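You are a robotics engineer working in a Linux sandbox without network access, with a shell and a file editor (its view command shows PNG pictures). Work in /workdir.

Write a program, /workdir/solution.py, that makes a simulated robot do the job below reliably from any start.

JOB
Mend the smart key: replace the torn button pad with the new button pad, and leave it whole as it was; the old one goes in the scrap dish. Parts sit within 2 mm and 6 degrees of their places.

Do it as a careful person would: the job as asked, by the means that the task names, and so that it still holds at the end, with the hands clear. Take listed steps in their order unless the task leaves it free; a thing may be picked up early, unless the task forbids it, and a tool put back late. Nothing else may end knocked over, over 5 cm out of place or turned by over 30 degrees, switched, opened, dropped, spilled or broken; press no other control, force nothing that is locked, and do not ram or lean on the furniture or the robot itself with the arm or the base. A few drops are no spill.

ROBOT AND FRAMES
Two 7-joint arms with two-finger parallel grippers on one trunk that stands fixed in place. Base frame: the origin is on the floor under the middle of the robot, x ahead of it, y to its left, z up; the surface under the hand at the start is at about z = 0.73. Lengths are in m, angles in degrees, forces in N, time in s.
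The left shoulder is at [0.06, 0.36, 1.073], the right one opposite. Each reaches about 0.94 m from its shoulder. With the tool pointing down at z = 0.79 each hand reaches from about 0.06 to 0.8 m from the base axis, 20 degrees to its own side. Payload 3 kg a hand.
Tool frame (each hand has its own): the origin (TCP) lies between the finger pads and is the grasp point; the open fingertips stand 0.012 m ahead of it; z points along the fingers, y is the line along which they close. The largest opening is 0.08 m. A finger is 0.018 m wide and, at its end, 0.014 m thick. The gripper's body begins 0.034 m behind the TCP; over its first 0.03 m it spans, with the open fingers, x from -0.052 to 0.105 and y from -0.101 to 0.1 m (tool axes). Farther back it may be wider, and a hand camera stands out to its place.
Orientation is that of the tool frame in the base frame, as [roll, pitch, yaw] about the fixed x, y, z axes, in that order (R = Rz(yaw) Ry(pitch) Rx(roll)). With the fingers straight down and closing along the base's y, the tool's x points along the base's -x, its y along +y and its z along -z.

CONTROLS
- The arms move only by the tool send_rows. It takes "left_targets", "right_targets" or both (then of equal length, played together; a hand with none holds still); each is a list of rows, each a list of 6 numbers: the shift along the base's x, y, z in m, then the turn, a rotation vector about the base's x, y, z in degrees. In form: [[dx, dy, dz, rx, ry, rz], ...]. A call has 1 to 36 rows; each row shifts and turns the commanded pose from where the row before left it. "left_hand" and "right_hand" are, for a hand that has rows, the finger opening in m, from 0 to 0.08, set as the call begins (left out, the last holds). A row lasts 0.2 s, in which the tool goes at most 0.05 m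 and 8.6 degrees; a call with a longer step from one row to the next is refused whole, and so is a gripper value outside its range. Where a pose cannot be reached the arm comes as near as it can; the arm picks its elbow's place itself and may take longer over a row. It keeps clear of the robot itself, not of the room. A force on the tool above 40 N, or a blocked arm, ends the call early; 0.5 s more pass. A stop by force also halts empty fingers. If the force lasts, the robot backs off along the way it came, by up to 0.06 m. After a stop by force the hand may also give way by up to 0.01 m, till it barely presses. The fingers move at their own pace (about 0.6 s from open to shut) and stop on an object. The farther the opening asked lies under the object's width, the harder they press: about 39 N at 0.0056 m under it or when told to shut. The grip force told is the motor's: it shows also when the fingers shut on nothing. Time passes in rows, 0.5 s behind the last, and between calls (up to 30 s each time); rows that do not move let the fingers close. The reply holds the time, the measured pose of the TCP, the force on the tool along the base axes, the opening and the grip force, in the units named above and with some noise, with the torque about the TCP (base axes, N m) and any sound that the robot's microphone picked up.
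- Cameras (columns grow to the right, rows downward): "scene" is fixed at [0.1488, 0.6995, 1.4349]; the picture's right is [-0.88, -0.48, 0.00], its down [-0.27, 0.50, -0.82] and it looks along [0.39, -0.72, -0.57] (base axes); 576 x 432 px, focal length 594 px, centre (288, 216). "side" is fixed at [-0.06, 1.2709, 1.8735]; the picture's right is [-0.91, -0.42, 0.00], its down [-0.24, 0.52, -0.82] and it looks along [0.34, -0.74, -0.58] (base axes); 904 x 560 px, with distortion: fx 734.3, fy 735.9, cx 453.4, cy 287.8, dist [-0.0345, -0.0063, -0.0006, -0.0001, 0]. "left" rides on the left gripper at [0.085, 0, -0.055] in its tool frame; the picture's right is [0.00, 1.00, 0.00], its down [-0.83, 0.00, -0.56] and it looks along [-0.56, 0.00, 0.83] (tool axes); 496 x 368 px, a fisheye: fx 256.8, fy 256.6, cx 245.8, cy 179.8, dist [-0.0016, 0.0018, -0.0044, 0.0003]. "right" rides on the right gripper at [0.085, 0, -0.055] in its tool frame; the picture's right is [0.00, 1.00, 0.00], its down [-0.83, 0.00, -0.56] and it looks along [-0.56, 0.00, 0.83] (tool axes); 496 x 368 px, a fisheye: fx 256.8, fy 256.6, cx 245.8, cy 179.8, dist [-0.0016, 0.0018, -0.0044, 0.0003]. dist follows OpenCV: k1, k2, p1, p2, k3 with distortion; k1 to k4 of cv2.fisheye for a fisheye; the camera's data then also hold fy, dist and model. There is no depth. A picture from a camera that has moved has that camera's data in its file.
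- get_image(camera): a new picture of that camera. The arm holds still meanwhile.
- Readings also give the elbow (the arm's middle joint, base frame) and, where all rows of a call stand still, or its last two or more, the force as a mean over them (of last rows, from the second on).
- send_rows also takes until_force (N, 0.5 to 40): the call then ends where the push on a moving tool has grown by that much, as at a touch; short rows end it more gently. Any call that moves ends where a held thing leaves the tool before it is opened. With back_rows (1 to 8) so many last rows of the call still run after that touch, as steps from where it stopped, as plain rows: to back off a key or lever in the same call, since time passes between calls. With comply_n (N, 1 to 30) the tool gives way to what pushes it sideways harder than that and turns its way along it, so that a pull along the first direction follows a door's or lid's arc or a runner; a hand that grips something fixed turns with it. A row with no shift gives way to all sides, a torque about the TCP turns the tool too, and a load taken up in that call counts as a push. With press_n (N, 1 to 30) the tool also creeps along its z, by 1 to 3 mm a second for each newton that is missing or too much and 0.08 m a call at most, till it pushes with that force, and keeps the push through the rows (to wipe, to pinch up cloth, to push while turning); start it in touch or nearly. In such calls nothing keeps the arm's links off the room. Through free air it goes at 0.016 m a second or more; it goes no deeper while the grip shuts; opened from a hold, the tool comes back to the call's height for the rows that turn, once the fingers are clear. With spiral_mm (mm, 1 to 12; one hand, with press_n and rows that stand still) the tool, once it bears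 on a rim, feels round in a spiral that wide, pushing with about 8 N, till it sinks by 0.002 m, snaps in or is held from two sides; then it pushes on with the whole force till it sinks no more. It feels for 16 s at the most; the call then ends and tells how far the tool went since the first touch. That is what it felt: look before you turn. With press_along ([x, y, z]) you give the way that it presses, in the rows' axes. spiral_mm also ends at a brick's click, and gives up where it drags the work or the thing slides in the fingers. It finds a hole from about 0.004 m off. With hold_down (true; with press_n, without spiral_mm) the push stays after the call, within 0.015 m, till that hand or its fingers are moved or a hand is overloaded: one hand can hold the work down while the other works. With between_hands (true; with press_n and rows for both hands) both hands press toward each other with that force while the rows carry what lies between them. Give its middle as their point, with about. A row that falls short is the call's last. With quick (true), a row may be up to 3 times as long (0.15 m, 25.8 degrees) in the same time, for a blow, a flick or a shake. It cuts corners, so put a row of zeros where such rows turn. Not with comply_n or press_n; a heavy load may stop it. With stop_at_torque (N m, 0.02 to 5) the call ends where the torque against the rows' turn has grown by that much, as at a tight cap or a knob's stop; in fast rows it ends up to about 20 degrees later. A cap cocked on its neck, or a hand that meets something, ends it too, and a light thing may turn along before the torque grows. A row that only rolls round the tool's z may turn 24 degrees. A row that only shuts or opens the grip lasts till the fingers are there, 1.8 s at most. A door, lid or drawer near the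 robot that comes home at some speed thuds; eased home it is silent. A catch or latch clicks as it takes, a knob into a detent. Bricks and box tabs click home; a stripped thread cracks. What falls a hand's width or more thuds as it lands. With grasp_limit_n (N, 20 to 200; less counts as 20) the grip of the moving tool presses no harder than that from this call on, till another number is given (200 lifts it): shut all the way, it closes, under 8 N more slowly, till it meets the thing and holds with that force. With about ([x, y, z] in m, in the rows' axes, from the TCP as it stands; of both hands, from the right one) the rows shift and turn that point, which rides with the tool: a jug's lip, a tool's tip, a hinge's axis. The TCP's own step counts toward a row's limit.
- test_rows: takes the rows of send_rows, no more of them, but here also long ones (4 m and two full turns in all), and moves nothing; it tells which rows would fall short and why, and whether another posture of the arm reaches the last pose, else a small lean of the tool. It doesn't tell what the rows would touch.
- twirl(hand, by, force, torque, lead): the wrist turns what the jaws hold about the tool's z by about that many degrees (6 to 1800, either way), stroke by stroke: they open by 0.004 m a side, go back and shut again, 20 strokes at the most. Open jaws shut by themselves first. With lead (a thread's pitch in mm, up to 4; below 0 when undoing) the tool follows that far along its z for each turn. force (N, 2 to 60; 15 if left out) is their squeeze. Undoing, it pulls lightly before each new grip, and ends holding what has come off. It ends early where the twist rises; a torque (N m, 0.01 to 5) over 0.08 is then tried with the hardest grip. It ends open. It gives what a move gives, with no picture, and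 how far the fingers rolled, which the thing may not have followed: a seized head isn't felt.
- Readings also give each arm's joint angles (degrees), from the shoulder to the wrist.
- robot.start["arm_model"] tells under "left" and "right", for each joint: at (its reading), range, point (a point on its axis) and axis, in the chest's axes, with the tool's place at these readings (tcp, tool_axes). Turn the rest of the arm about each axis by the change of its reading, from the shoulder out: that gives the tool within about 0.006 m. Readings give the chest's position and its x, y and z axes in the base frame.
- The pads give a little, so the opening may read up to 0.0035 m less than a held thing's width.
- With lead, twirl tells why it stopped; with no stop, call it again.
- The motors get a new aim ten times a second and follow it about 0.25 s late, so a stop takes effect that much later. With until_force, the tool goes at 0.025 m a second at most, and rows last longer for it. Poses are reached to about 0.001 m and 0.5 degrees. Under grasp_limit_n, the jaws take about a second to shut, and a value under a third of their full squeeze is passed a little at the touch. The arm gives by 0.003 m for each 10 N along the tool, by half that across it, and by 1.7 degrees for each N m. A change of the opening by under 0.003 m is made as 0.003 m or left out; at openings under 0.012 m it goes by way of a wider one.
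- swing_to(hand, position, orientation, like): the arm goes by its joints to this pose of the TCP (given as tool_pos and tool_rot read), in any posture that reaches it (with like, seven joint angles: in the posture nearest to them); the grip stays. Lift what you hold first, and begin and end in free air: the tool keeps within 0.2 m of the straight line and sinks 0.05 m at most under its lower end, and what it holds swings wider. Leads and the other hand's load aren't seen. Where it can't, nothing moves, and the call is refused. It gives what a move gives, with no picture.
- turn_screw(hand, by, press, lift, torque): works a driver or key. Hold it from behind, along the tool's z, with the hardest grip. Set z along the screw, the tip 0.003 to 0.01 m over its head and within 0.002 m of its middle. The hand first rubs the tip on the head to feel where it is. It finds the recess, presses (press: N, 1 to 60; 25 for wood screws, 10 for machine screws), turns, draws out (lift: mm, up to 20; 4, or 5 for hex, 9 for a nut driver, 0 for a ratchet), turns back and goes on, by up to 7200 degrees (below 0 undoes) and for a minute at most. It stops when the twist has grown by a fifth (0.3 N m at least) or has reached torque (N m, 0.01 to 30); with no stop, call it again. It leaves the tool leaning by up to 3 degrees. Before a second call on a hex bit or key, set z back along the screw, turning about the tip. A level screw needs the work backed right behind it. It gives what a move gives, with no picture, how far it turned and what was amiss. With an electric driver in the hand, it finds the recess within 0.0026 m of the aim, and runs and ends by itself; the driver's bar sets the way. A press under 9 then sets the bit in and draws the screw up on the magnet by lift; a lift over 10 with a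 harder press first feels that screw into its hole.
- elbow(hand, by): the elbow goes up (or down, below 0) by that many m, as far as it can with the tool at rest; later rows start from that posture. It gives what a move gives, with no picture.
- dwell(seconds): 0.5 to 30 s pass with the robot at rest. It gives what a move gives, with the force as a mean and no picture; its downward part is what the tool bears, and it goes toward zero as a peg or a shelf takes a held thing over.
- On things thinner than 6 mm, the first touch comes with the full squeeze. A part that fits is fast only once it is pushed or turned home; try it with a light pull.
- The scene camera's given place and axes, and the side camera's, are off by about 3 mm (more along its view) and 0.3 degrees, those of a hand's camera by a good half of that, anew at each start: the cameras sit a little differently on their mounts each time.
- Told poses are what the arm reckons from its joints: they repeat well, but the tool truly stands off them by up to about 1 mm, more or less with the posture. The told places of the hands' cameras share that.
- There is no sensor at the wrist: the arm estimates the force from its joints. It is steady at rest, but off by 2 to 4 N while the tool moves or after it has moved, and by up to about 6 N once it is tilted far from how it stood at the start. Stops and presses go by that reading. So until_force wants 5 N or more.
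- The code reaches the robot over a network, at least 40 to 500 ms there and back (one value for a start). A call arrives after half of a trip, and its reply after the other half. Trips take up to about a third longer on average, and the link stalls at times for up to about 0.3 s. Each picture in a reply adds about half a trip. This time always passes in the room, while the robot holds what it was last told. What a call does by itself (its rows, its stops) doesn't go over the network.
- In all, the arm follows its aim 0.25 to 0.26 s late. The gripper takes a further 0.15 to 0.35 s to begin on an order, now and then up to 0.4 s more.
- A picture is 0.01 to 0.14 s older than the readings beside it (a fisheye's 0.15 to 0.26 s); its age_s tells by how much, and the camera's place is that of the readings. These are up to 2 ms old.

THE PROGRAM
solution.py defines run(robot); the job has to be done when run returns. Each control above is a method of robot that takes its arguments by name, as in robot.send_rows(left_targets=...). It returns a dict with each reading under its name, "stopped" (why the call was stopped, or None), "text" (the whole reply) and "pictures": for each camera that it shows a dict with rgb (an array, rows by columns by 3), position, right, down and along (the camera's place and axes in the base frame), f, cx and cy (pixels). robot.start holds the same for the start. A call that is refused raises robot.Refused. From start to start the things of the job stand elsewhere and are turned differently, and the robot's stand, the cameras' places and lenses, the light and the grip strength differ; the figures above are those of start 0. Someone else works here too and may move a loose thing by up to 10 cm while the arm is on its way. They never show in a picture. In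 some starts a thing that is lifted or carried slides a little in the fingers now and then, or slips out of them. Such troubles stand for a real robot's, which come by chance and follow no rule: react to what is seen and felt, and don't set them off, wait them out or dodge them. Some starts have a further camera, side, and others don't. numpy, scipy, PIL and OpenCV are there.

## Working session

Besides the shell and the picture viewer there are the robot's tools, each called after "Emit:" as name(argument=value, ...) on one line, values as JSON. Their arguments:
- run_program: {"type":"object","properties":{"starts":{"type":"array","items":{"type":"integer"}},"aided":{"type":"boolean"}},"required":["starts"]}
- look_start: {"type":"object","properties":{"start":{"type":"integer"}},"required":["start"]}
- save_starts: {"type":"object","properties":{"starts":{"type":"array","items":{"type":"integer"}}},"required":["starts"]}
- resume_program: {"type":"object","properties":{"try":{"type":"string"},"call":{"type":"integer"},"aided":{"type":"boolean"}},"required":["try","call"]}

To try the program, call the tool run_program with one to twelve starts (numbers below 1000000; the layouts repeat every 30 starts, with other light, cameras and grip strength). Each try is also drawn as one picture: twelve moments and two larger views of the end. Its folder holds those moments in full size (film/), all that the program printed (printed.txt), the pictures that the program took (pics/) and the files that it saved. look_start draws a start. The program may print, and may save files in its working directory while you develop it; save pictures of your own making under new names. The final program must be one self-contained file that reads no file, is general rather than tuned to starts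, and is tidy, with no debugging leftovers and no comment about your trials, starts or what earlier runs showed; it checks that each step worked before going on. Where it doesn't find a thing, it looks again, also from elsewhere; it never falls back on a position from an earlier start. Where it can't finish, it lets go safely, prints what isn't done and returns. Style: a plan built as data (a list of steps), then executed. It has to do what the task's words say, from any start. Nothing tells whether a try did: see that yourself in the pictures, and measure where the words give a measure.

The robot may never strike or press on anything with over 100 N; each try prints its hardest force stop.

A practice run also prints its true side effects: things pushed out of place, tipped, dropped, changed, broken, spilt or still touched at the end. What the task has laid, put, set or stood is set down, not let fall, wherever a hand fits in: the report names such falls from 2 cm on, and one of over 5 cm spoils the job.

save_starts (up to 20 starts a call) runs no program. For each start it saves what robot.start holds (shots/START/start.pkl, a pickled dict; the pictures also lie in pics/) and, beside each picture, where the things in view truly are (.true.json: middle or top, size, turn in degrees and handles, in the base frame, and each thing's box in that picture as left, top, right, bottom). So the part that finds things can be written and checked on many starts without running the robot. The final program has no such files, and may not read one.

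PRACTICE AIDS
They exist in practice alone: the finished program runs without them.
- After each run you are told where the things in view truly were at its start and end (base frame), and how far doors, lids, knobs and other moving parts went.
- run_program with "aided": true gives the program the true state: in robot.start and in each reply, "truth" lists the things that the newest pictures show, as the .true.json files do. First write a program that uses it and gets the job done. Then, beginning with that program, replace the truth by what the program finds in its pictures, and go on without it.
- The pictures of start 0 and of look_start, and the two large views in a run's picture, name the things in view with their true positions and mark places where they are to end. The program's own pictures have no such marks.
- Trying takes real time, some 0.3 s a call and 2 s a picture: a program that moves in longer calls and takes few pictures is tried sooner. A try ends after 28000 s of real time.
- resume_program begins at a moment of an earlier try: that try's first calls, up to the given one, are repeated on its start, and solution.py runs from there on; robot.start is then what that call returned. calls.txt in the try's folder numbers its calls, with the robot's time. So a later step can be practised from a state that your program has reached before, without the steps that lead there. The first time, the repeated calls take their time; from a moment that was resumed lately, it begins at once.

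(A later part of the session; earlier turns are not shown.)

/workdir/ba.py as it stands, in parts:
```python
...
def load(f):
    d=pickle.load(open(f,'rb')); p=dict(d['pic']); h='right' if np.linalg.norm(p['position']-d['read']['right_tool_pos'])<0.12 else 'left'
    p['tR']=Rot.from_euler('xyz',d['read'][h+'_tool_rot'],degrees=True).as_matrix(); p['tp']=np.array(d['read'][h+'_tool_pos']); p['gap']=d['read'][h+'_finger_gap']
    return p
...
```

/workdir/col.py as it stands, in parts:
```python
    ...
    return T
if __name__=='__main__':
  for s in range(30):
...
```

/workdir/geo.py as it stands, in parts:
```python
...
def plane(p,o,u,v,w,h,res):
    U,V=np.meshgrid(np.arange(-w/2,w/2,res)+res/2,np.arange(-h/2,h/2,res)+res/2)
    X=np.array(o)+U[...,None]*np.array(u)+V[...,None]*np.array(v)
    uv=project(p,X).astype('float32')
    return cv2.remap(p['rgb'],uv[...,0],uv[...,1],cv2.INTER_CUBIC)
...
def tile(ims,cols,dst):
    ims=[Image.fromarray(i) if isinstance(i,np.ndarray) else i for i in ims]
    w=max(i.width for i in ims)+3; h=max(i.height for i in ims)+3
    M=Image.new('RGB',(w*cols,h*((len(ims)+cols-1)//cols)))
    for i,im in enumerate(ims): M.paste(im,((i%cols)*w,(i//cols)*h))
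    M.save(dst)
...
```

```bash
mkdir -p /workdir/src; cd /workdir; cat > src/a_vision.py <<'E'
"""Mend the smart key: swap its torn button pad for the new one and close it again.

Lengths are in mm and angles in degrees. A pose is a 4 x 4 matrix in the base frame. The frame of
a part has its origin in the middle of its top face, x along it toward the key's loop and z up.
"""
from dataclasses import dataclass

import cv2
import numpy as np
from numpy.linalg import inv, norm
from scipy.ndimage import gaussian_filter1d
from scipy.spatial.transform import Rotation


# ------------------------------------------------------------------------------------------ poses

def shift(x=0.0, y=0.0, z=0.0):
    pose = np.eye(4)
    pose[:3, 3] = x, y, z
    return pose


def turn(x=0.0, y=0.0, z=0.0):
    pose = np.eye(4)
    pose[:3, :3] = Rotation.from_rotvec([x, y, z], degrees=True).as_matrix()
    return pose


def offset(six):
    return shift(*six[:3]) @ turn(*six[3:])


def as_six(pose):
    return np.r_[pose[:3, 3], Rotation.from_matrix(pose[:3, :3]).as_rotvec(degrees=True)]


def apply(pose, points):
    return points @ pose[:3, :3].T + pose[:3, 3]


def heading(pose):
    return np.degrees(np.arctan2(pose[1, 0], pose[0, 0]))


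def tilt(pose):
    return np.degrees(np.arccos(np.clip(pose[2, 2], -1, 1)))


def wrap(angle, period=360):
    return (angle + period / 2) % period - period / 2


def level(pose, z=None):
    """The pose laid flat, at height z if one is given."""
    return shift(pose[0, 3], pose[1, 3], pose[2, 3] if z is None else z) @ turn(z=heading(pose))


def unit(vectors):
    return vectors / (norm(vectors, axis=-1, keepdims=True) + 1e-9)


DOWN = turn(y=180)  # the tool over a part: fingers across it, camera behind it


# ----------------------------------------------------------------------------------------- shapes

LIGHTER, DARKER, LESS_BLUE, LESS_RED, ANY = (1, 1, 1), (-1, -1, -1), (1, 0, -1), (-1, 1, 0), (0, 0, 0)


def outline(length, width, radius, outward, x=0.0, z=0.0, near=np.nan, far=0.0, pitch=2.5):
    """Samples of a rounded rectangle, as rows of x, y, normal, far and near height, colour step.

    `near` and `far` tell how far above z the edge shows on the side that faces the camera and on
    the other; NaN is an edge that cannot be trusted. `outward` is how the colour changes there.
    """
    a, b = length / 2 - radius, width / 2 - radius

    def spread(size):
        count = int(round(size / pitch))
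        return (np.arange(count) + 0.5) / max(count, 1)

    quarter = [(a * t, b + radius, 0, 1) for t in spread(a)]
    quarter += [(a + radius, b * t, 1, 0) for t in spread(b)]
    quarter += [(a + radius * np.cos(t), b + radius * np.sin(t), np.cos(t), np.sin(t))
                for t in spread(radius * np.pi / 2) * np.pi / 2]
    rows = np.vstack([np.array(quarter) * (i, j, i, j) for i in (1, -1) for j in (1, -1)])
    rows[:, 0] += x
    return np.c_[rows, np.tile([z + far, z + near, *outward], (len(rows), 1))]


@dataclass(frozen=True, eq=False)
class Shape:
    name: str
    edges: np.ndarray
    size: tuple  # length, width, height
    tint: tuple  # bounds of log(red / green) and of log(blue / green) on the top face
    period: int = 180  # the turn after which it looks the same


NEUTRAL = (-0.2, 0.3, -0.3, 0.2)
DOTS = np.vstack([outline(4.7, 4.7, 2.35, LIGHTER, x=x, near=0, pitch=1.3) for x in (-17, 0, 17)])
HOLES = np.vstack([outline(11, 18, 2.7, DARKER, x=x, z=-7.5, near=0, far=-1.9) for x in (-17, 0, 17)])
RIM = np.array([row for row in outline(84, 41.6, 12, LIGHTER) if abs(row[0]) > 17])
LOOP = np.vstack([[row for row in outline(40, 26, 4, ANY, x=35, z=-9) if row[0] > 45],
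                  outline(5, 13, 2, ANY, x=49, z=-9, near=0, pitch=1.5)])

KEY = Shape("key", outline(84, 41.8, 12.6, LIGHTER), (84, 42, 19), NEUTRAL)
COVER = Shape("cover", outline(84, 41.8, 12.6, ANY, near=-9), (84, 42, 16), NEUTRAL)
SHELL = Shape("shell", RIM, (84, 42, 10), (-9, 9, -9, 9))
EMPTY_SHELL = Shape("empty shell", np.vstack([RIM, HOLES]), (84, 42, 10), (-0.3, 0.3, -0.4, 0.3))
BOARD = Shape("board", np.vstack([outline(77, 35.2, 8.6, DARKER, near=-2),
                                  outline(19, 19, 0.5, LIGHTER, x=19, near=0)]),
              (77, 35, 3.7), NEUTRAL, 360)
OLD_PAD = Shape("torn pad", np.vstack([outline(56, 28.2, 4.3, ANY), DOTS]),
                (56, 28, 6.5), (0.0, 0.35, -0.9, -0.28))
NEW_PAD = Shape("new pad", np.vstack([outline(56, 28.2, 4.3, LESS_BLUE, near=-3.9), DOTS]),
                (56, 28, 6.5), (-1.2, -0.18, 0.22, 1.2))
DISH = Shape("scrap dish", outline(100, 70, 8, LESS_RED, near=-20), (100, 70, 20), (0.5, 3, -2, 0.1))


# ----------------------------------------------------------------------------------------- seeing

class View:
    """A picture of a hand's camera, with the state of that hand."""

    def __init__(self, picture, tool, gap, mount):
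        self.rgb = picture["rgb"].astype(np.float32)
        self.told = shift(*1000 * np.asarray(picture["position"]))
        self.told[:3, :3] = np.transpose([picture[axis] for axis in ("right", "down", "along")])
        self.focal = np.array([picture["f"], picture.get("fy", picture["f"])])
        self.centre = np.array([picture["cx"], picture["cy"]])
        self.lens = np.r_[np.asarray(picture["dist"])[::-1], 1]
        self.tool, self.gap = tool, gap
        self.remount(mount)

    def remount(self, mount):
        """Correct the told place of the camera by six numbers in its own frame."""
        self.camera = self.told @ offset(mount)
        self.eye = self.camera[:3, 3]

    def pixels(self, points):
        local = (points - self.eye) @ self.camera[:3, :3]
        angle = np.arctan2(norm(local[..., :2], axis=-1), local[..., 2])
        radius = angle * np.polyval(self.lens, np.minimum(angle, 1.3) ** 2)
        return self.centre + self.focal * unit(local[..., :2]) * radius[..., None]

    def sample(self, pixels):
        return cv2.remap(self.rgb, pixels.astype(np.float32), None, cv2.INTER_LINEAR,
                         borderMode=cv2.BORDER_REPLICATE)

    def shows(self, points):
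        """Which points are in the picture and not behind the hand."""
        pixels = self.pixels(points)
        shown = np.all((pixels > 4) & (pixels < np.array(self.rgb.shape[1::-1]) - 5), axis=-1)
        shown &= norm(pixels - self.centre, axis=-1) < 255
        eye = apply(inv(self.tool), self.eye)
        rays = apply(inv(self.tool), points) - eye
        for x in (10, 0, -10):
            share = (x - eye[0]) / np.minimum(rays[..., 0], -1e-6)
            side = np.abs(eye[1] + share * rays[..., 1]) - self.gap / 2
            depth = eye[2] + share * rays[..., 2]
            flare = np.maximum(-3 - depth, 0)
            finger = (side > -1.5) & (side < 17 + 1.3 * flare) & (depth < 14)
            shown &= ~((share < 1) & (finger | (depth < -22)))
        return shown

    def flatten(self, plane, half, step):
        """The picture as it falls on the xy-plane of a pose, and which of it can be seen."""
        xs, ys = (step * np.arange(-int(h / step), int(h / step) + 1) for h in half)
        points = apply(plane, np.stack(np.broadcast_arrays(xs, ys[:, None], 0.0), axis=-1))
        return self.sample(self.pixels(points)), self.shows(points)

    def find_edges(self, edges, pose, reach):
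        """Look for each edge sample within `reach` pixels of where the pose puts it."""
        eye = apply(inv(pose), self.eye)
        near = np.sum((eye[:2] - edges[:, :2]) * edges[:, 2:4], axis=1) > 0
        points = np.c_[edges[:, :2], np.where(near, edges[:, 5], edges[:, 4])]
        usable = np.isfinite(points[:, 2]) & self.shows(apply(pose, np.nan_to_num(points)))
        points, edges = points[usable], edges[usable]
        if not len(points):
            return points, np.zeros((0, 2)), np.zeros((0, 2)), np.zeros(0)
        at = self.pixels(apply(pose, points))
        along = unit(self.pixels(apply(pose, points + edges[:, [3, 2, 2]] * (0.1, -0.1, 0))) - at)
        across = along[:, ::-1] * (1, -1)
        steps = np.arange(-reach - 2, reach + 2.1, 0.25)
        line = at[:, None] + steps[:, None] * across[:, None]
        profile = sum(self.sample(line + k * along[:, None]) for k in (-1, 0, 1)) / 3
        slope = 4 * gaussian_filter1d(profile, 2.5, axis=1, order=1)
        strength = norm(slope, axis=2) * (np.einsum("nsc,nc->ns", slope, edges[:, 6:]) >= 0)
        left, mid, right = strength[:, :-2], strength[:, 1:-1], strength[:, 2:]
        peaks = (mid > left) & (mid >= right) & (np.abs(steps[1:-1]) <= reach)
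        merit = peaks * mid / (1 + (steps[1:-1] / reach) ** 2)
        best = np.arange(len(points)), merit.argmax(axis=1)
        fine = (left - right)[best] / np.minimum(2 * (left - 2 * mid + right)[best], -1e-6)
        found = at + across * (steps[1:-1][best[1]] + 0.25 * np.clip(fine, -1, 1))[:, None]
        contrast = (peaks * mid)[best] / (profile.mean(axis=(1, 2)) + 30)
        return points, found, across, contrast ** 2 / (contrast ** 2 + 0.04 ** 2)


def chroma(rgb):
    logs = np.log(rgb + 4)
    return logs[..., 0] - logs[..., 1], logs[..., 2] - logs[..., 1]


def tinted(rgb, tint):
    red, blue = chroma(rgb)
    return (tint[0] < red) & (red < tint[1]) & (tint[2] < blue) & (blue < tint[3])


def candidates(view, shape, plane, half, swing=180, count=3):
    """The likeliest poses of a shape in a plane, within `half` of its origin, best first."""
    step = max(0.7, norm(view.eye - plane[:3, 3]) / view.focal[0])
    border = int(np.hypot(*shape.size[:2]) / 2 / step) + 2
    flat, shown = view.flatten(plane, np.add(half, border * step), step)
    flat = cv2.GaussianBlur(flat, (0, 0), 0.8)
    gx, gy = (cv2.Sobel(np.log(flat + 30), -1, i, 1 - i, scale=1 / 8) for i in (1, 0))
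    field = np.dstack([np.sum(gx * gx - gy * gy, axis=2), np.sum(2 * gx * gy, axis=2)])
    field *= (shown / (np.sum(gx * gx + gy * gy, axis=2) + 0.03 ** 2))[..., None]
    colour = np.where(shown, tinted(flat, shape.tint), 0.5).astype(np.float32)
    edges = shape.edges[np.abs(shape.edges[:, 4]) < 5]
    swing = min(swing, shape.period / 2)
    yaws = np.linspace(-swing, swing, 1 + 2 * int(swing * border / 130 + 0.99))
    scores = []
    for yaw in yaws:
        spin = turn(z=yaw)[:2, :2]
        cells = np.round(edges[:, :2] @ spin.T / step).astype(int) + border
        nx, ny = spin @ edges[:, 2:4].T
        stamp = np.zeros((2 * border + 1, 2 * border + 1, 2), np.float32)
        np.add.at(stamp, (cells[:, 1], cells[:, 0]), np.c_[nx * nx - ny * ny, 2 * nx * ny] / len(edges))
        face = cv2.fillConvexPoly(np.zeros(stamp.shape[:2], np.float32), cv2.convexHull(cells), 1)
        share = cv2.matchTemplate(colour, face / face.sum(), cv2.TM_CCORR)
        scores.append(cv2.matchTemplate(field, stamp, cv2.TM_CCORR) * np.clip(3 * share - 1.2, 0, 1))
    scores, poses = np.array(scores), []
    while len(poses) < count and scores.max() > 0.15:
        k, row, col = np.unravel_index(scores.argmax(), scores.shape)
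        x, y = step * (col - scores.shape[2] // 2), step * (row - scores.shape[1] // 2)
        poses.append(plane @ shift(x, y) @ turn(z=yaws[k]))
        scores[np.abs(wrap(yaws - yaws[k], shape.period)) < 20,
               max(row - 4, 0):row + 5, max(col - 4, 0):col + 5] = 0
    return poses


@dataclass
class Fit:
    pose: np.ndarray
    support: float  # the share of the edges in sight that the pictures bear out
    mount: np.ndarray = None


def fit(views, edges, start, spread, prior=None, mount_spread=None, reaches=(4, 3, 2, 1.5, 1.5)):
    """Fit a pose to the edges in the views, beginning at `start`.

    `spread` is how far the six numbers of the pose may be expected to lie from `prior`. With a
    `mount_spread`, the camera's place on the hand is fitted as well.
    """
    prior = start if prior is None else prior
    spread = np.r_[spread, () if mount_spread is None else mount_spread]
    x = np.r_[as_six(inv(prior) @ start), np.zeros(len(spread) - 6)]

    def posed(x):
        if mount_spread is not None:
            for view in views:
                view.remount(x[6:])
        return prior @ offset(x[:6])

    def misses(x):
        pose = posed(x)
        return np.concatenate([np.sum((view.pixels(apply(pose, points)) - found) * across, axis=1)
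                               for view, (points, found, across, _) in zip(views, marks)])

    for reach in reaches:
        pose = posed(x)
        marks = [view.find_edges(edges, pose, reach) for view in views]
        trust, miss = np.concatenate([mark[3] for mark in marks]), misses(x)
        slopes = np.transpose([(misses(x + d) - miss) / 0.01 for d in 0.01 * np.eye(len(x))])
        move = np.zeros(len(x))
        for _ in range(6):
            weighted = slopes.T * trust / (1 + ((miss + slopes @ move) / (0.35 * reach)) ** 2)
            move = np.linalg.solve(weighted @ slopes + np.diag(spread ** -2.0),
                                   -weighted @ miss - x / spread ** 2)
        x = x + move
    agreed = np.sum(trust * (np.abs(misses(x)) < 0.8))
    return Fit(posed(x), agreed / max(len(trust), 0.5 * len(edges) * len(views)), x[6:])


def detect(view, shape, plane, half, spread, swing=180):
    """The best fit of a shape near a plane; its support is zero if nothing is like it."""
    fits = [fit([view], shape.edges, pose, spread) for pose in candidates(view, shape, plane, half, swing)]
    return max(fits, key=lambda found: found.support, default=Fit(plane, 0.0))
E
cat > vt.py <<'E'
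import sys,pickle,time,numpy as np,cv2,importlib.util
from scipy.spatial.transform import Rotation
exec(open('/workdir/src/a_vision.py').read())
np.set_printoptions(precision=2,suppress=True,linewidth=170)
def toolpose(r,h):
    T=shift(*1000*np.array(r[h+'_tool_pos'])); T[:3,:3]=Rotation.from_euler('xyz',r[h+'_tool_rot'],degrees=True).as_matrix(); return T
def load(f,mount=np.zeros(6),h='right'):
    d=pickle.load(open(f,'rb')); return View(d['pic'],toolpose(d['read'],h),1000*d['read'][h+'_finger_gap'],mount)
def draw(view,items,sc=3,box=None,gamma=0.7):
    im=cv2.resize((255*(view.rgb/255)**gamma).astype('uint8'),None,fx=sc,fy=sc,interpolation=cv2.INTER_CUBIC)
    allp=[]
    for edges,pose in items:
        P,F,A,t=view.find_edges(edges,pose,1.5)
        if not len(P): continue
        at=view.pixels(apply(pose,P)); m=np.abs(((at-F)*A).sum(1)); allp.append(at)
        for a,tt,mm in zip(at,t,m):
            cv2.circle(im,tuple(np.round(((a+.5)*sc-.5)*8).astype(int)),10,(0,255,0) if tt>.5 and mm<.8 else (255,255,0) if tt>.2 and mm<.8 else (255,0,0),-1,cv2.LINE_AA,3)
    if box is None and allp:
        a=np.vstack(allp); box=np.r_[np.maximum(a.min(0)-18,0),a.max(0)+18].astype(int)
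    return im if box is None else im[box[1]*sc:box[3]*sc,box[0]*sc:box[2]*sc]
def sheet(ims,cols,dst,size=(480,560),labels=None):
    M=np.zeros((size[1]*((len(ims)+cols-1)//cols),size[0]*cols,3),'uint8')
    for i,im in enumerate(ims):
        s=min((size[0]-3)/im.shape[1],(size[1]-3)/im.shape[0]); im=cv2.resize(im,None,fx=s,fy=s,interpolation=cv2.INTER_AREA if s<1 else cv2.INTER_CUBIC)
        if labels: cv2.putText(im,labels[i],(3,14),0,0.5,(0,255,255),1,cv2.LINE_AA)
        M[(i//cols)*size[1]:(i//cols)*size[1]+im.shape[0],(i%cols)*size[0]:(i%cols)*size[0]+im.shape[1]]=im
    cv2.imwrite(dst,M[...,::-1])
def show(P): return np.r_[P[:3,3],heading(P),as_six(inv(level(P))@P)[3:5]]
E
cat > t1.py <<'E'
from vt import *
V=[load(f'runs/009_start0/cov{i}.pkl') for i in range(6)]
g=shift(470,-5,771)@turn(z=90)
t=time.process_time(); f=detect(V[1],KEY,g,(25,25),(5,5,2,.3,.3,5)); print(show(f.pose),f.support,time.process_time()-t)
for idx in ([0,1,2,3,4,5],[0,1,3,5],[1,4,5],[1,3,5]):
    t=time.process_time()
    c=fit([V[i] for i in idx],KEY.edges,level(f.pose,771),(5,5,.1,.2,.2,5),mount_spread=(1.5,1.5,1.5,.17,.17,.17),reaches=(8,6,4,3,2,1.5,1.5))
    v=V[1]; print(idx,show(c.pose),c.support,c.mount,as_six(inv(v.tool)@v.camera@inv(v.told)@v.tool)[3:],v.tool[:3,:3].T@(v.eye-v.told[:3,3]),time.process_time()-t)
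    if len(idx)==6: C=c
pickle.dump(C.mount,open('mount0.pkl','wb'))
for v in V: v.remount(C.mount)
sheet([draw(v,[(KEY.edges,C.pose),(LOOP,C.pose)]) for v in V],3,'v/a.png',(640,600))
E
python3 t1.py
```

```text
[465.45  -8.13 769.36  90.02  -0.02  -0.01] 0.9357013 0.39545586899999996
[0, 1, 2, 3, 4, 5] [465.49  -9.05 770.99  90.11  -0.13   0.18] 0.8268637 [-0.01  0.81 -1.71  0.21  0.04 -0.13] [ 0.05  0.21 -0.13] [ 0.29 -0.   -1.87] 0.05579225599999993
[0, 1, 3, 5] [465.76  -9.16 770.99  90.17  -0.05   0.08] 0.8411063 [-0.35  0.05 -1.86 -0.03  0.09 -0.2 ] [ 0.04 -0.03 -0.21] [ 1.01 -0.34 -1.57] 0.03884809
[1, 4, 5] [465.3   -9.04 770.99  89.86  -0.02   0.02] 0.7882081 [ 0.26  0.44 -2.04  0.   -0.08  0.07] [0.03 0.   0.1 ] [ 0.79  0.26 -1.94] 0.029733026000000162
[1, 3, 5] [465.65  -9.19 770.99  90.04  -0.05   0.04] 0.7891744 [-0.19  0.09 -1.89  0.02  0.02 -0.08] [ 0.03  0.02 -0.08] [ 0.99 -0.19 -1.61] 0.03122147799999997
```

View /workdir/v/a.png

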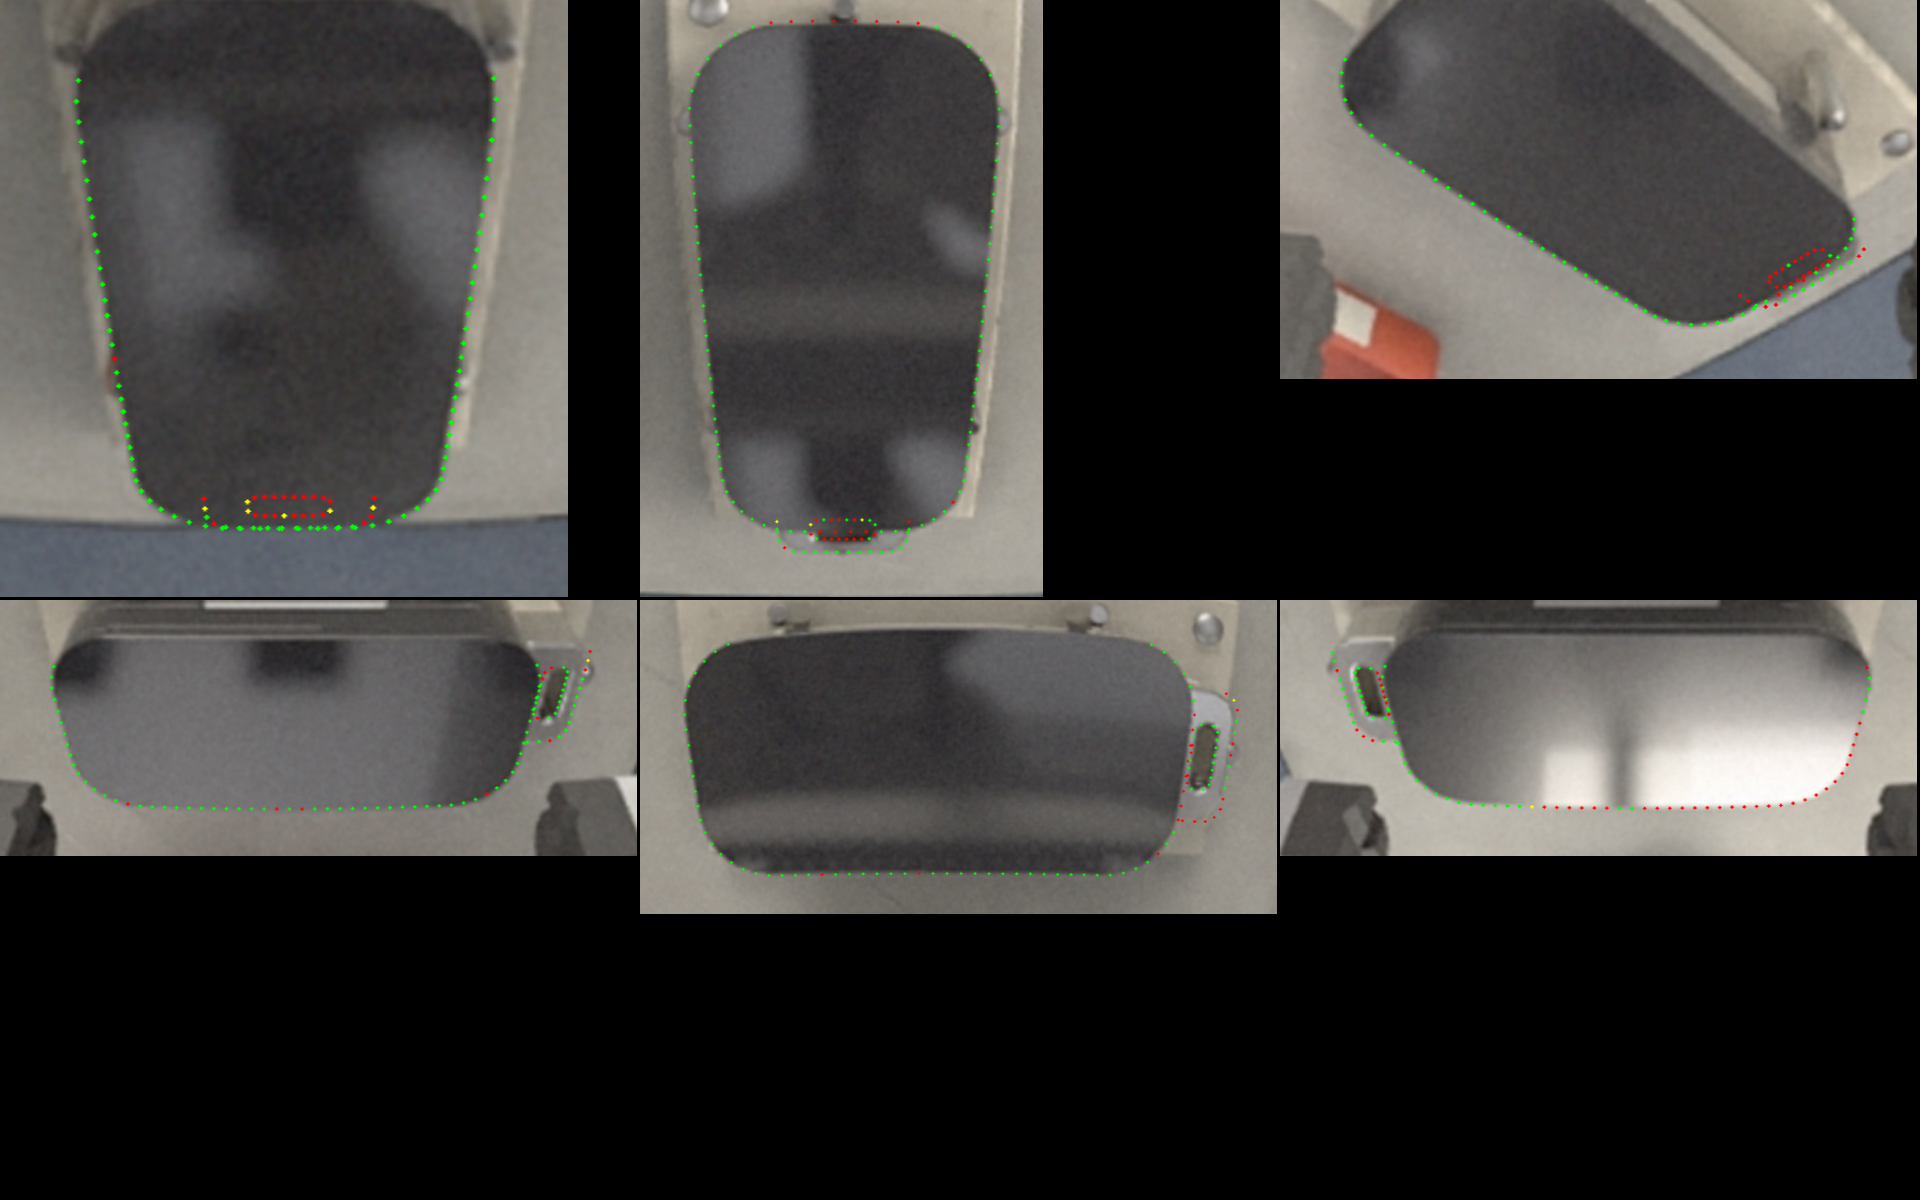

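```bash
cd /workdir; cat > t2.py <<'E'
from vt import *
ims=[]
for s in range(30):
    st=pickle.load(open(f'shots/{s}/start.pkl','rb'))
    if s in (0,3,9,15,22,25):
        p=st['pictures']['right']['rgb']; ims.append(np.hstack([p[225:345,50:175],p[225:345,318:443]]))
for f in ['runs/009_start0/cov3.pkl','runs/012_start0/n0.pkl']:
    p=pickle.load(open(f,'rb'))['pic']['rgb']; ims.append(np.hstack([p[225:345,50:175],p[225:345,318:443]]) if 'cov' in f else p[225:345,121:371])
sheet([(255*(i/255.)**.75).astype('uint8') for i in ims],2,'v/a.png',(1000,483))
E
python3 t2.py
```

```text
(no output)
```

View /workdir/v/a.png

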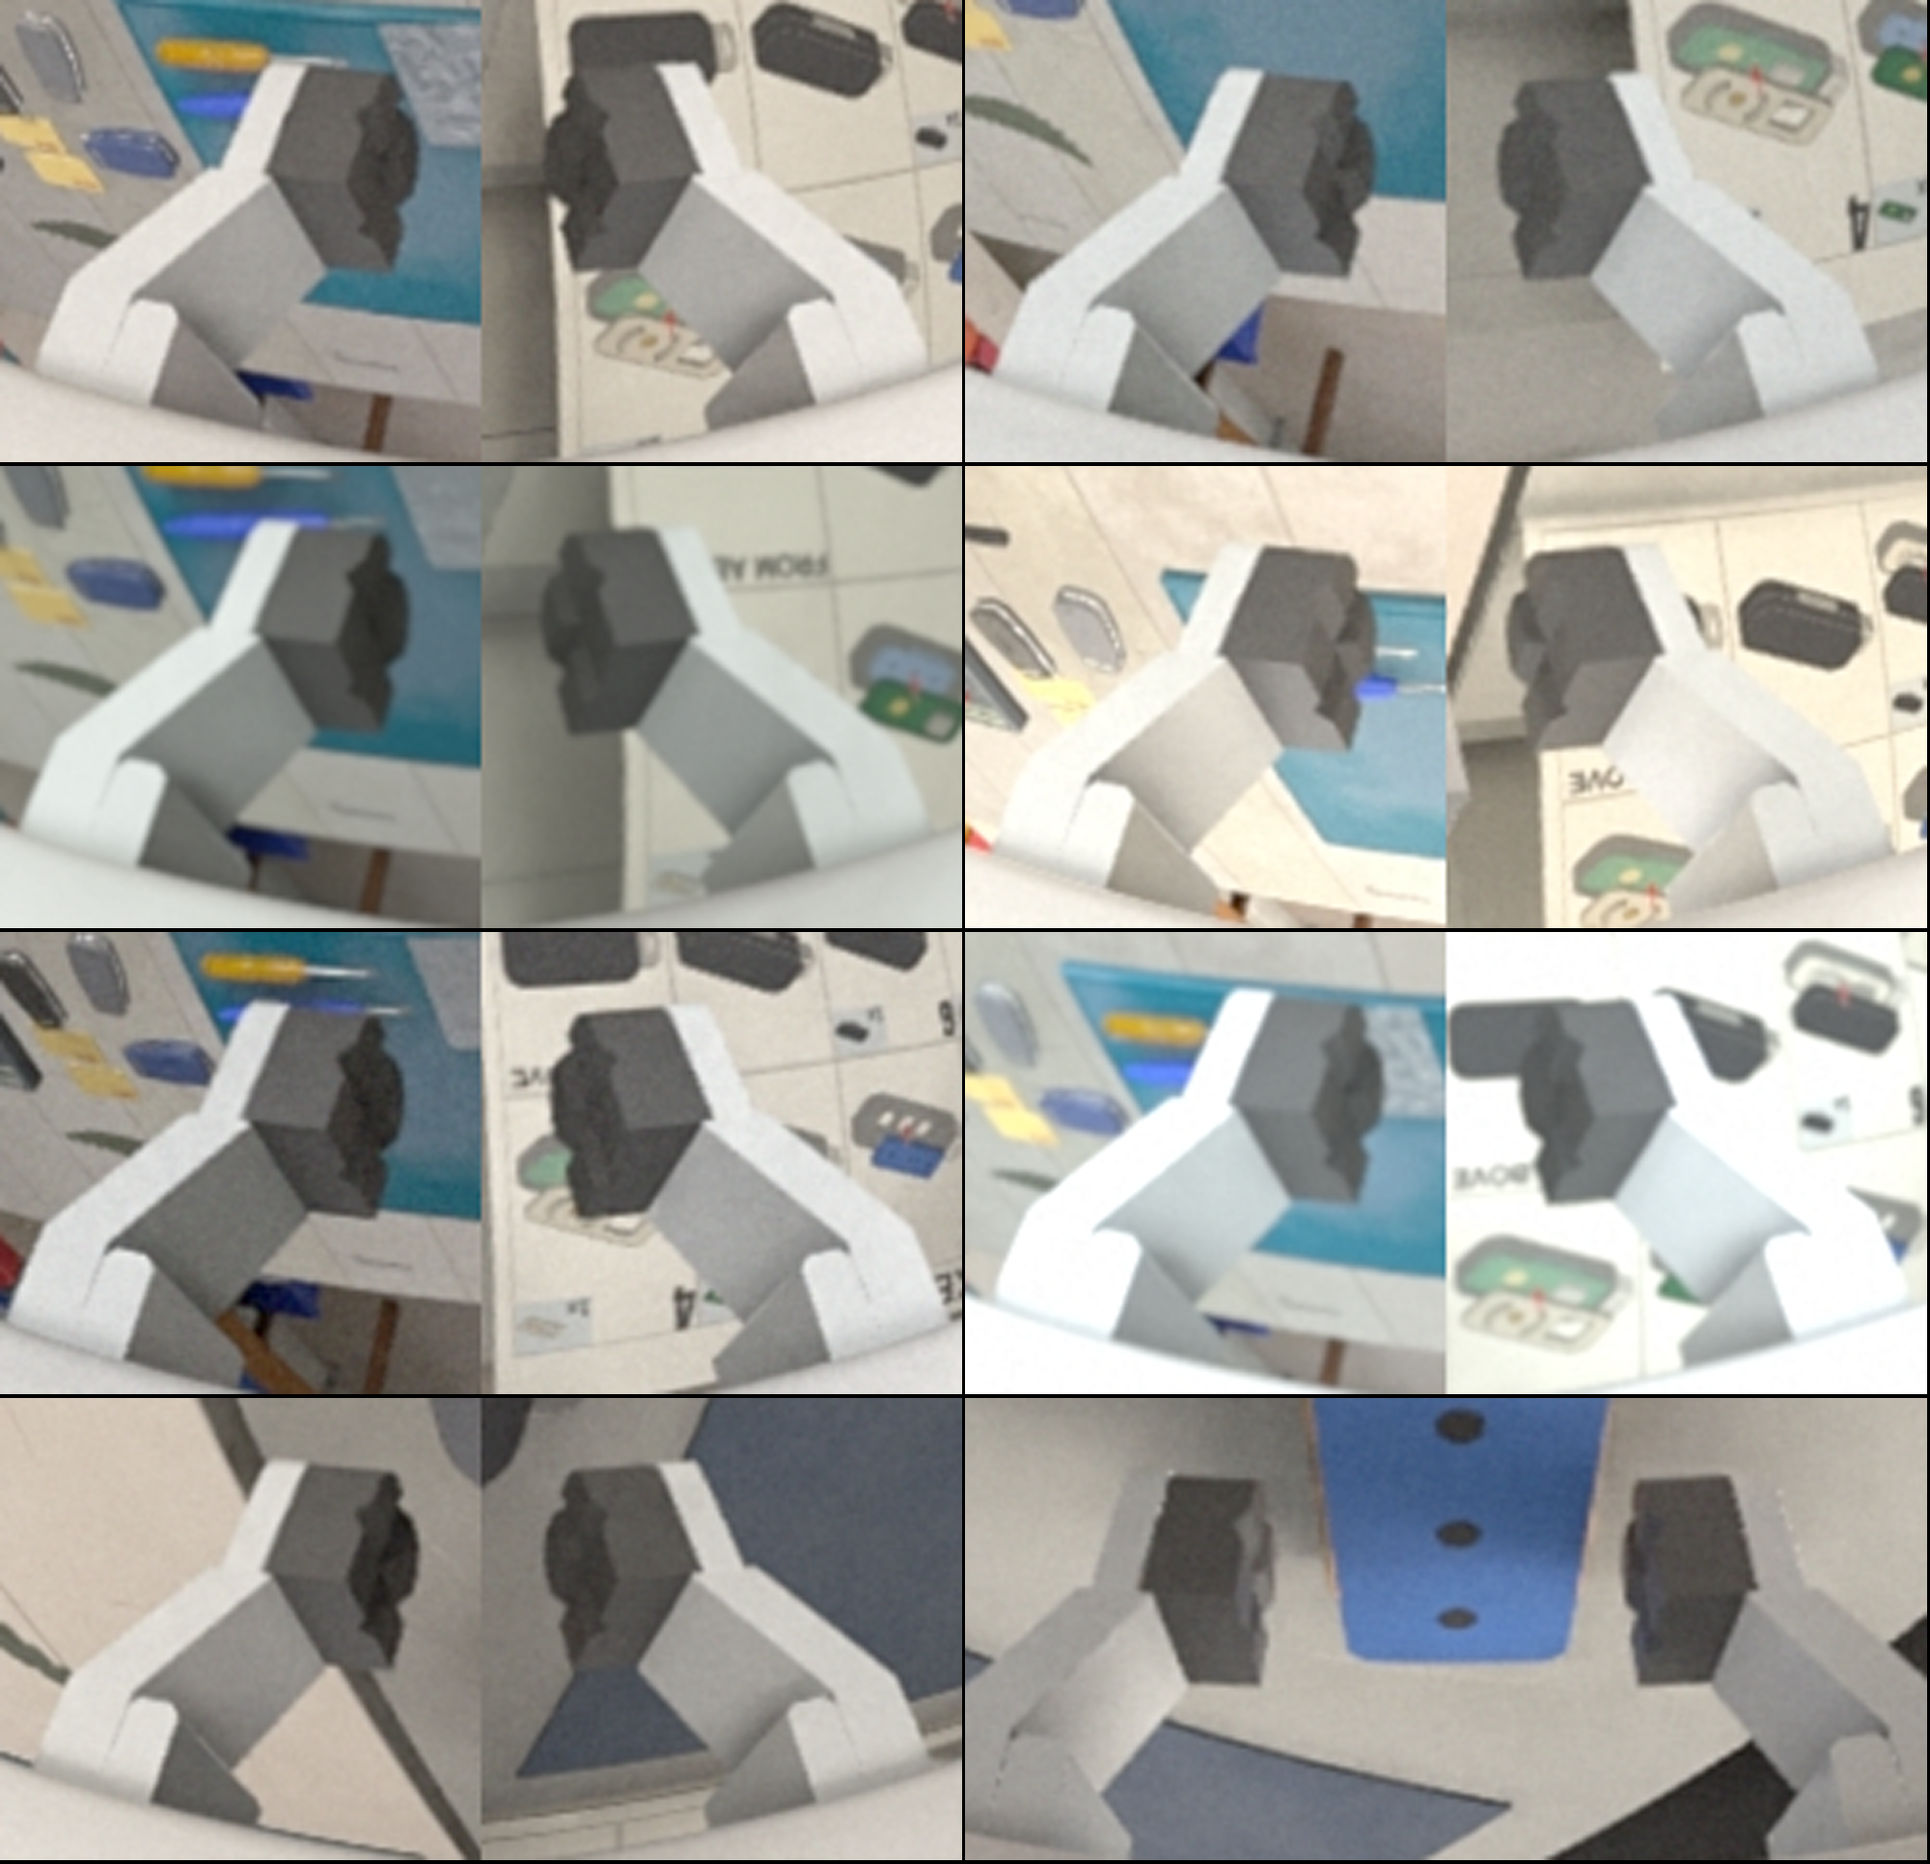

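Emit:
save_starts(starts=[900030,900031,900032,900033,900034,900035,900036,900037,900038,900039,900040,900041,900042,900043,900044,900045,900046,900047,900048,900049])

```text
shots/900030: start.pkl, pics/000_scene.true.json, pics/000_right.true.json, pics/000_left.true.json, pics/000_side.true.json
shots/900031: start.pkl, pics/000_scene.true.json, pics/000_right.true.json, pics/000_left.true.json, pics/000_side.true.json
shots/900032: start.pkl, pics/000_scene.true.json, pics/000_right.true.json, pics/000_left.true.json, pics/000_side.true.json
shots/900033: start.pkl, pics/000_scene.true.json, pics/000_right.true.json, pics/000_left.true.json, pics/000_side.true.json
shots/900034: start.pkl, pics/000_scene.true.json, pics/000_right.true.json, pics/000_left.true.json, pics/000_side.true.json
shots/900035: start.pkl, pics/000_scene.true.json, pics/000_right.true.json, pics/000_left.true.json, pics/000_side.true.json
shots/900036: start.pkl, pics/000_scene.true.json, pics/000_right.true.json, pics/000_left.true.json, pics/000_side.true.json
shots/900037: start.pkl, pics/000_scene.true.json, pics/000_right.true.json, pics/000_left.true.json, pics/000_side.true.json
shots/900038: start.pkl, pics/000_scene.true.json, pics/000_right.true.json, pics/000_left.true.json, pics/000_side.true.json
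shots/900039: start.pkl, pics/000_scene.true.json, pics/000_right.true.json, pics/000_left.true.json, pics/000_side.true.json
shots/900040: start.pkl, pics/000_scene.true.json, pics/000_right.true.json, pics/000_left.true.json, pics/000_side.true.json
shots/900041: start.pkl, pics/000_scene.true.json, pics/000_right.true.json, pics/000_left.true.json, pics/000_side.true.json
shots/900042: start.pkl, pics/000_scene.true.json, pics/000_right.true.json, pics/000_left.true.json, pics/000_side.true.json
shots/900043: start.pkl, pics/000_scene.true.json, pics/000_right.true.json, pics/000_left.true.json, pics/000_side.true.json
shots/900044: start.pkl, pics/000_scene.true.json, pics/000_right.true.json, pics/000_left.true.json, pics/000_side.true.json
shots/900045: start.pkl, pics/000_scene.true.json, pics/000_right.true.json, pics/000_left.true.json, pics/000_side.true.json
shots/900046: start.pkl, pics/000_scene.true.json, pics/000_right.true.json, pics/000_left.true.json, pics/000_side.true.json
shots/900047: start.pkl, pics/000_scene.true.json, pics/000_right.true.json, pics/000_left.true.json, pics/000_side.true.json
shots/900048: start.pkl, pics/000_scene.true.json, pics/000_right.true.json, pics/000_left.true.json, pics/000_side.true.json
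shots/900049: start.pkl, pics/000_scene.true.json, pics/000_right.true.json, pics/000_left.true.json, pics/000_side.true.json
```

```bash
cd /workdir; ls shots | wc -l; cat > t3.py <<'E'
from vt import *
import glob
def startview(f,h):
    st=pickle.load(open(f,'rb')); return View(st['pictures'][h],toolpose(st,h),1000*st[h+'_finger_gap'],np.zeros(6))
if __name__=='__main__':
    for s in range(4):
        v=startview(f'shots/{s}/start.pkl','right'); print(as_six(inv(v.tool)@v.told),v.focal,v.centre,v.gap)
    m=pickle.load(open('mount0.pkl','rb'))
    ims=[]
    for f in ['runs/009_start0/cov3.pkl','runs/012_start0/n0.pkl','runs/013_start0/c8.pkl'.replace('013','014')]:
        v=load(f,m); sc=7
        im=cv2.resize((255*(v.rgb/255)**.7).astype('uint8'),None,fx=sc,fy=sc,interpolation=cv2.INTER_CUBIC)
        for s in (1,-1):
            for x in (9,-9):
                for y in (0,10,14):
                    for z in (12,-9):
                        a=v.pixels(apply(v.tool,np.array([[x,s*(v.gap/2+y),z]])))[0]
                        cv2.circle(im,tuple(np.round((a+.5)*sc-.5).astype(int)),3,(255,0,0) if x>0 else (0,255,0),-1)
        c=v.pixels(apply(v.tool,np.array([[0,v.gap/2+7,0]])))[0].astype(int); ims.append(im[(c[1]-40)*sc:(c[1]+45)*sc,(c[0]-40)*sc:(c[0]+45)*sc])
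    sheet(ims,3,'v/a.png',(600,600))
E
python3 t3.py
```

```text
50
[ 84.4    0.6  -55.6  -26.83 -26.84  87.05] [256.8 256.6] [245.8 179.8] 79.9
[ 84.8    0.7  -55.5  -26.73 -26.78  87.02] [256.8 256.6] [245.8 179.8] 80.0
[ 84.     0.05 -55.5  -26.85 -26.73  87.17] [256.8 256.6] [245.8 179.8] 79.9
[ 85.2   -0.85 -55.5  -26.89 -26.77  87.  ] [256.8 256.6] [245.8 179.8] 80.10000000000001
```

View /workdir/v/a.png

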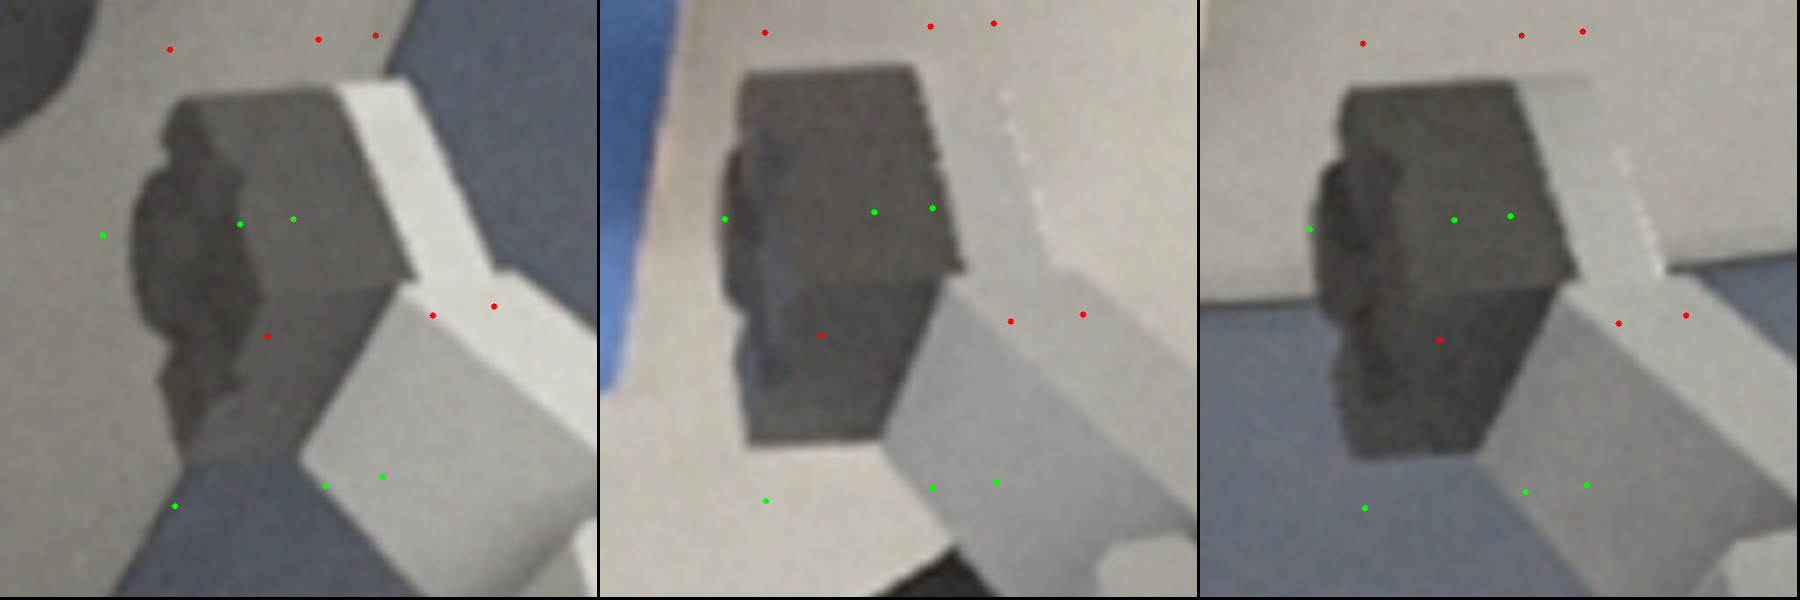

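```bash
cd /workdir; cat > t4.py <<'E'
from vt import *
from t3 import startview
import glob
for f in sorted(glob.glob('runs/009_start0/cov?.pkl')+glob.glob('runs/011_start0/new?.pkl')+glob.glob('runs/012_start0/[ns]?.pkl')):
    v=load(f); print(f[-20:],as_six(inv(v.tool)@v.told),v.tool[:3,3])
A=np.array([as_six(inv(v.tool)@v.told) for f in glob.glob('shots/*/start.pkl') for v in [startview(f,'right'),startview(f,'left')]]); print(A.mean(0),A.std(0))
print(open('start0/pics/000_right.json').read())
E
python3 t4.py
```

```text
/009_start0/cov0.pkl [ 84.4   -0.59 -55.95 -26.72 -26.83  87.03] [465.2 -10.2 801. ]
/009_start0/cov1.pkl [ 84.2   -0.35 -55.4  -26.85 -26.91  87.06] [465.2  40.5 806. ]
/009_start0/cov2.pkl [ 84.09   0.04 -55.79 -26.72 -26.79  86.96] [465.3  -9.8 801.8]
/009_start0/cov3.pkl [ 84.39   1.05 -56.01 -26.79 -26.84  87.29] [465.4 -10.1 800.7]
/009_start0/cov4.pkl [ 84.69   0.2  -55.11 -26.87 -26.88  87.11] [524.9  -9.9 806.4]
/009_start0/cov5.pkl [ 85.51  -1.   -55.9  -26.77 -26.75  87.17] [464.7 -10.2 801.5]
/011_start0/new0.pkl [ 84.2   -0.74 -55.65 -26.79 -26.87  87.08] [330.3 -14.2 785.5]
/011_start0/new1.pkl [ 84.4   -0.74 -55.75 -26.78 -26.86  87.08] [330.   35.4 790.2]
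/011_start0/new2.pkl [ 84.32   0.39 -55.85 -26.73 -26.8   87.1 ] [330.7 -13.7 785.9]
/011_start0/new3.pkl [ 84.61   0.65 -55.8  -26.81 -26.81  87.14] [330.5 -13.5 785.7]
/011_start0/new4.pkl [ 84.31   0.66 -55.8  -26.83 -26.81  87.13] [390.3 -14.3 790.8]
/011_start0/new5.pkl [ 85.39  -0.74 -55.7  -26.81 -26.79  87.15] [330.8 -13.6 785.9]
ns/012_start0/n0.pkl [ 84.95  -1.05 -55.8  -26.66 -26.86  87.12] [331.8 -12.7 759.5]
ns/012_start0/n1.pkl [ 84.95  -0.92 -55.6  -26.74 -26.8   87.15] [332.1 -12.7 759.7]
ns/012_start0/n2.pkl [ 84.72  -0.93 -55.7  -26.73 -26.79  87.15] [331.6 -13.1 789.6]
ns/012_start0/n3.pkl [ 84.5   -0.43 -55.9  -26.79 -26.83  87.06] [465.7  -9.5 775.2]
ns/012_start0/n4.pkl [ 84.29  -0.72 -55.8  -26.79 -26.83  87.04] [465.9  -9.5 768. ]
ns/012_start0/n5.pkl [ 84.11  -0.34 -55.8  -26.76 -26.86  87.04] [465.8  -9.7 800.2]
ns/012_start0/s0.pkl [ 84.31  -0.4  -55.94 -26.71 -26.81  87.06] [516.  131.1 744.4]
ns/012_start0/s1.pkl [ 84.51  -0.7  -55.74 -26.73 -26.79  87.06] [515.2 130.9 744.6]
ns/012_start0/s2.pkl [ 84.41  -0.4  -55.84 -26.73 -26.79  87.07] [515.3 130.7 790.2]
ns/012_start0/s3.pkl [ 84.4   -0.54 -56.   -26.74 -26.84  87.07] [466.4  -9.9 777.6]
ns/012_start0/s4.pkl [ 84.1   -0.64 -55.9  -26.72 -26.84  87.08] [466.7 -10.  773.8]
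ns/012_start0/s5.pkl [ 84.2   -0.48 -55.8  -26.73 -26.85  87.06] [465.   -9.5 799.8]
[ 85.     0.   -55.46 -26.8  -26.81  87.08] [0.76 0.78 0.3  0.06 0.06 0.06]
{"position": [0.4149, -0.2268, 1.0806], "right": [-0.0003, 1.0, -0.0002], "down": [0.8265, 0.0003, 0.563], "along": [0.563, 0.0, -0.8265], "f": 256.8, "cx": 245.8, "cy": 179.8, "fy": 256.6, "dist": [-0.0016, 0.0018, -0.0044, 0.0003], "model": "fisheye", "age_s": 0.189}
```

```bash
cd /workdir; python3 - <<'E'
import re
s=open('ba.py').read()
s=s.replace("    return p\ndef corr","""    p['position']=p['tp']+p['tR']@np.array([.085,0,-.055]); a=np.radians(34.27)
    p['right']=p['tR']@[0,1,0]; p['down']=p['tR']@[-np.cos(a),0,-np.sin(a)]; p['along']=p['tR']@[-np.sin(a),0,np.cos(a)]
    return p
def corr""")
open('ba.py','w').write(s)
E
python3 ba1.py
```

```text
{'cx': 0.61, 'cy': -0.3, 'cz': -2.06, 'rx': 0.01, 'ry': 0.04, 'rz': -0.1, 'ds': 17.0, 'dr': 2.33, 'pL': 56.0, 'pW': 28.21, 'pr': 4.38, 'pt': 3.7, 'hL': 11.13, 'hW': 18.14, 'hr': 2.84, 'hs': 17.0, 'ht': 1.81, 'cL': 84.0, 'cW': 41.87, 'cr': 12.34, 'sL': 77.0, 'sW': 35.2, 'sr': 8.79, 'st': 3.5, 'wu': 18.95, 'wL': 18.96, 'wW': 18.84, 'eu': -14.0, 'er': 12.2, 'ez': 5.0, 'oL': 83.97, 'oW': 41.68, 'orr': 12.11, 'oz': 7.63, 'lu': 49.0, 'lL': 5.0, 'lW': 13.0, 'newx': 331.08, 'newy': -13.5, 'newz': 750.0, 'newa': -61.54, 'oldx': 465.1, 'oldy': -10.57, 'oldz': 758.66, 'olda': 89.94, 'empx': 465.43, 'empy': -10.29, 'empz': 754.27, 'empa': 89.39, 'covx': 465.24, 'covy': -9.8, 'covz': 770.67, 'cova': 90.15, 'stkx': 465.03, 'stky': -10.32, 'stkz': 762.6, 'stka': 89.84, 'stktx': 514.49, 'stkty': 130.0, 'stktz': 736.02, 'stkta': 90.3}
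[('new', 0.17), ('new', 0.41), ('new', 0.27), ('new', 0.12), ('new', 0.22), ('new', 0.35), ('old', 0.12), ('old', 0.33), ('old', 0.28), ('old', 0.3), ('old', 0.39), ('old', 0.1), ('emp', 0.24), ('emp', 0.19), ('emp', 0.11), ('emp', 0.22), ('emp', 0.21), ('emp', 0.23), ('cov', 0.15), ('cov', 0.19), ('cov', 0.18), ('cov', 0.24), ('cov', 0.2), ('cov', 0.43), ('stk', 0.26), ('stk', 0.17), ('stk', 0.2), ('stk', 0.16), ('stk', 0.18), ('stk', 0.18), ('stkt', 0.15), ('stkt', 0.21), ('stkt', 0.38), ('stkt', 0.31), ('stkt', 0.16), ('stkt', 0.32)]
```

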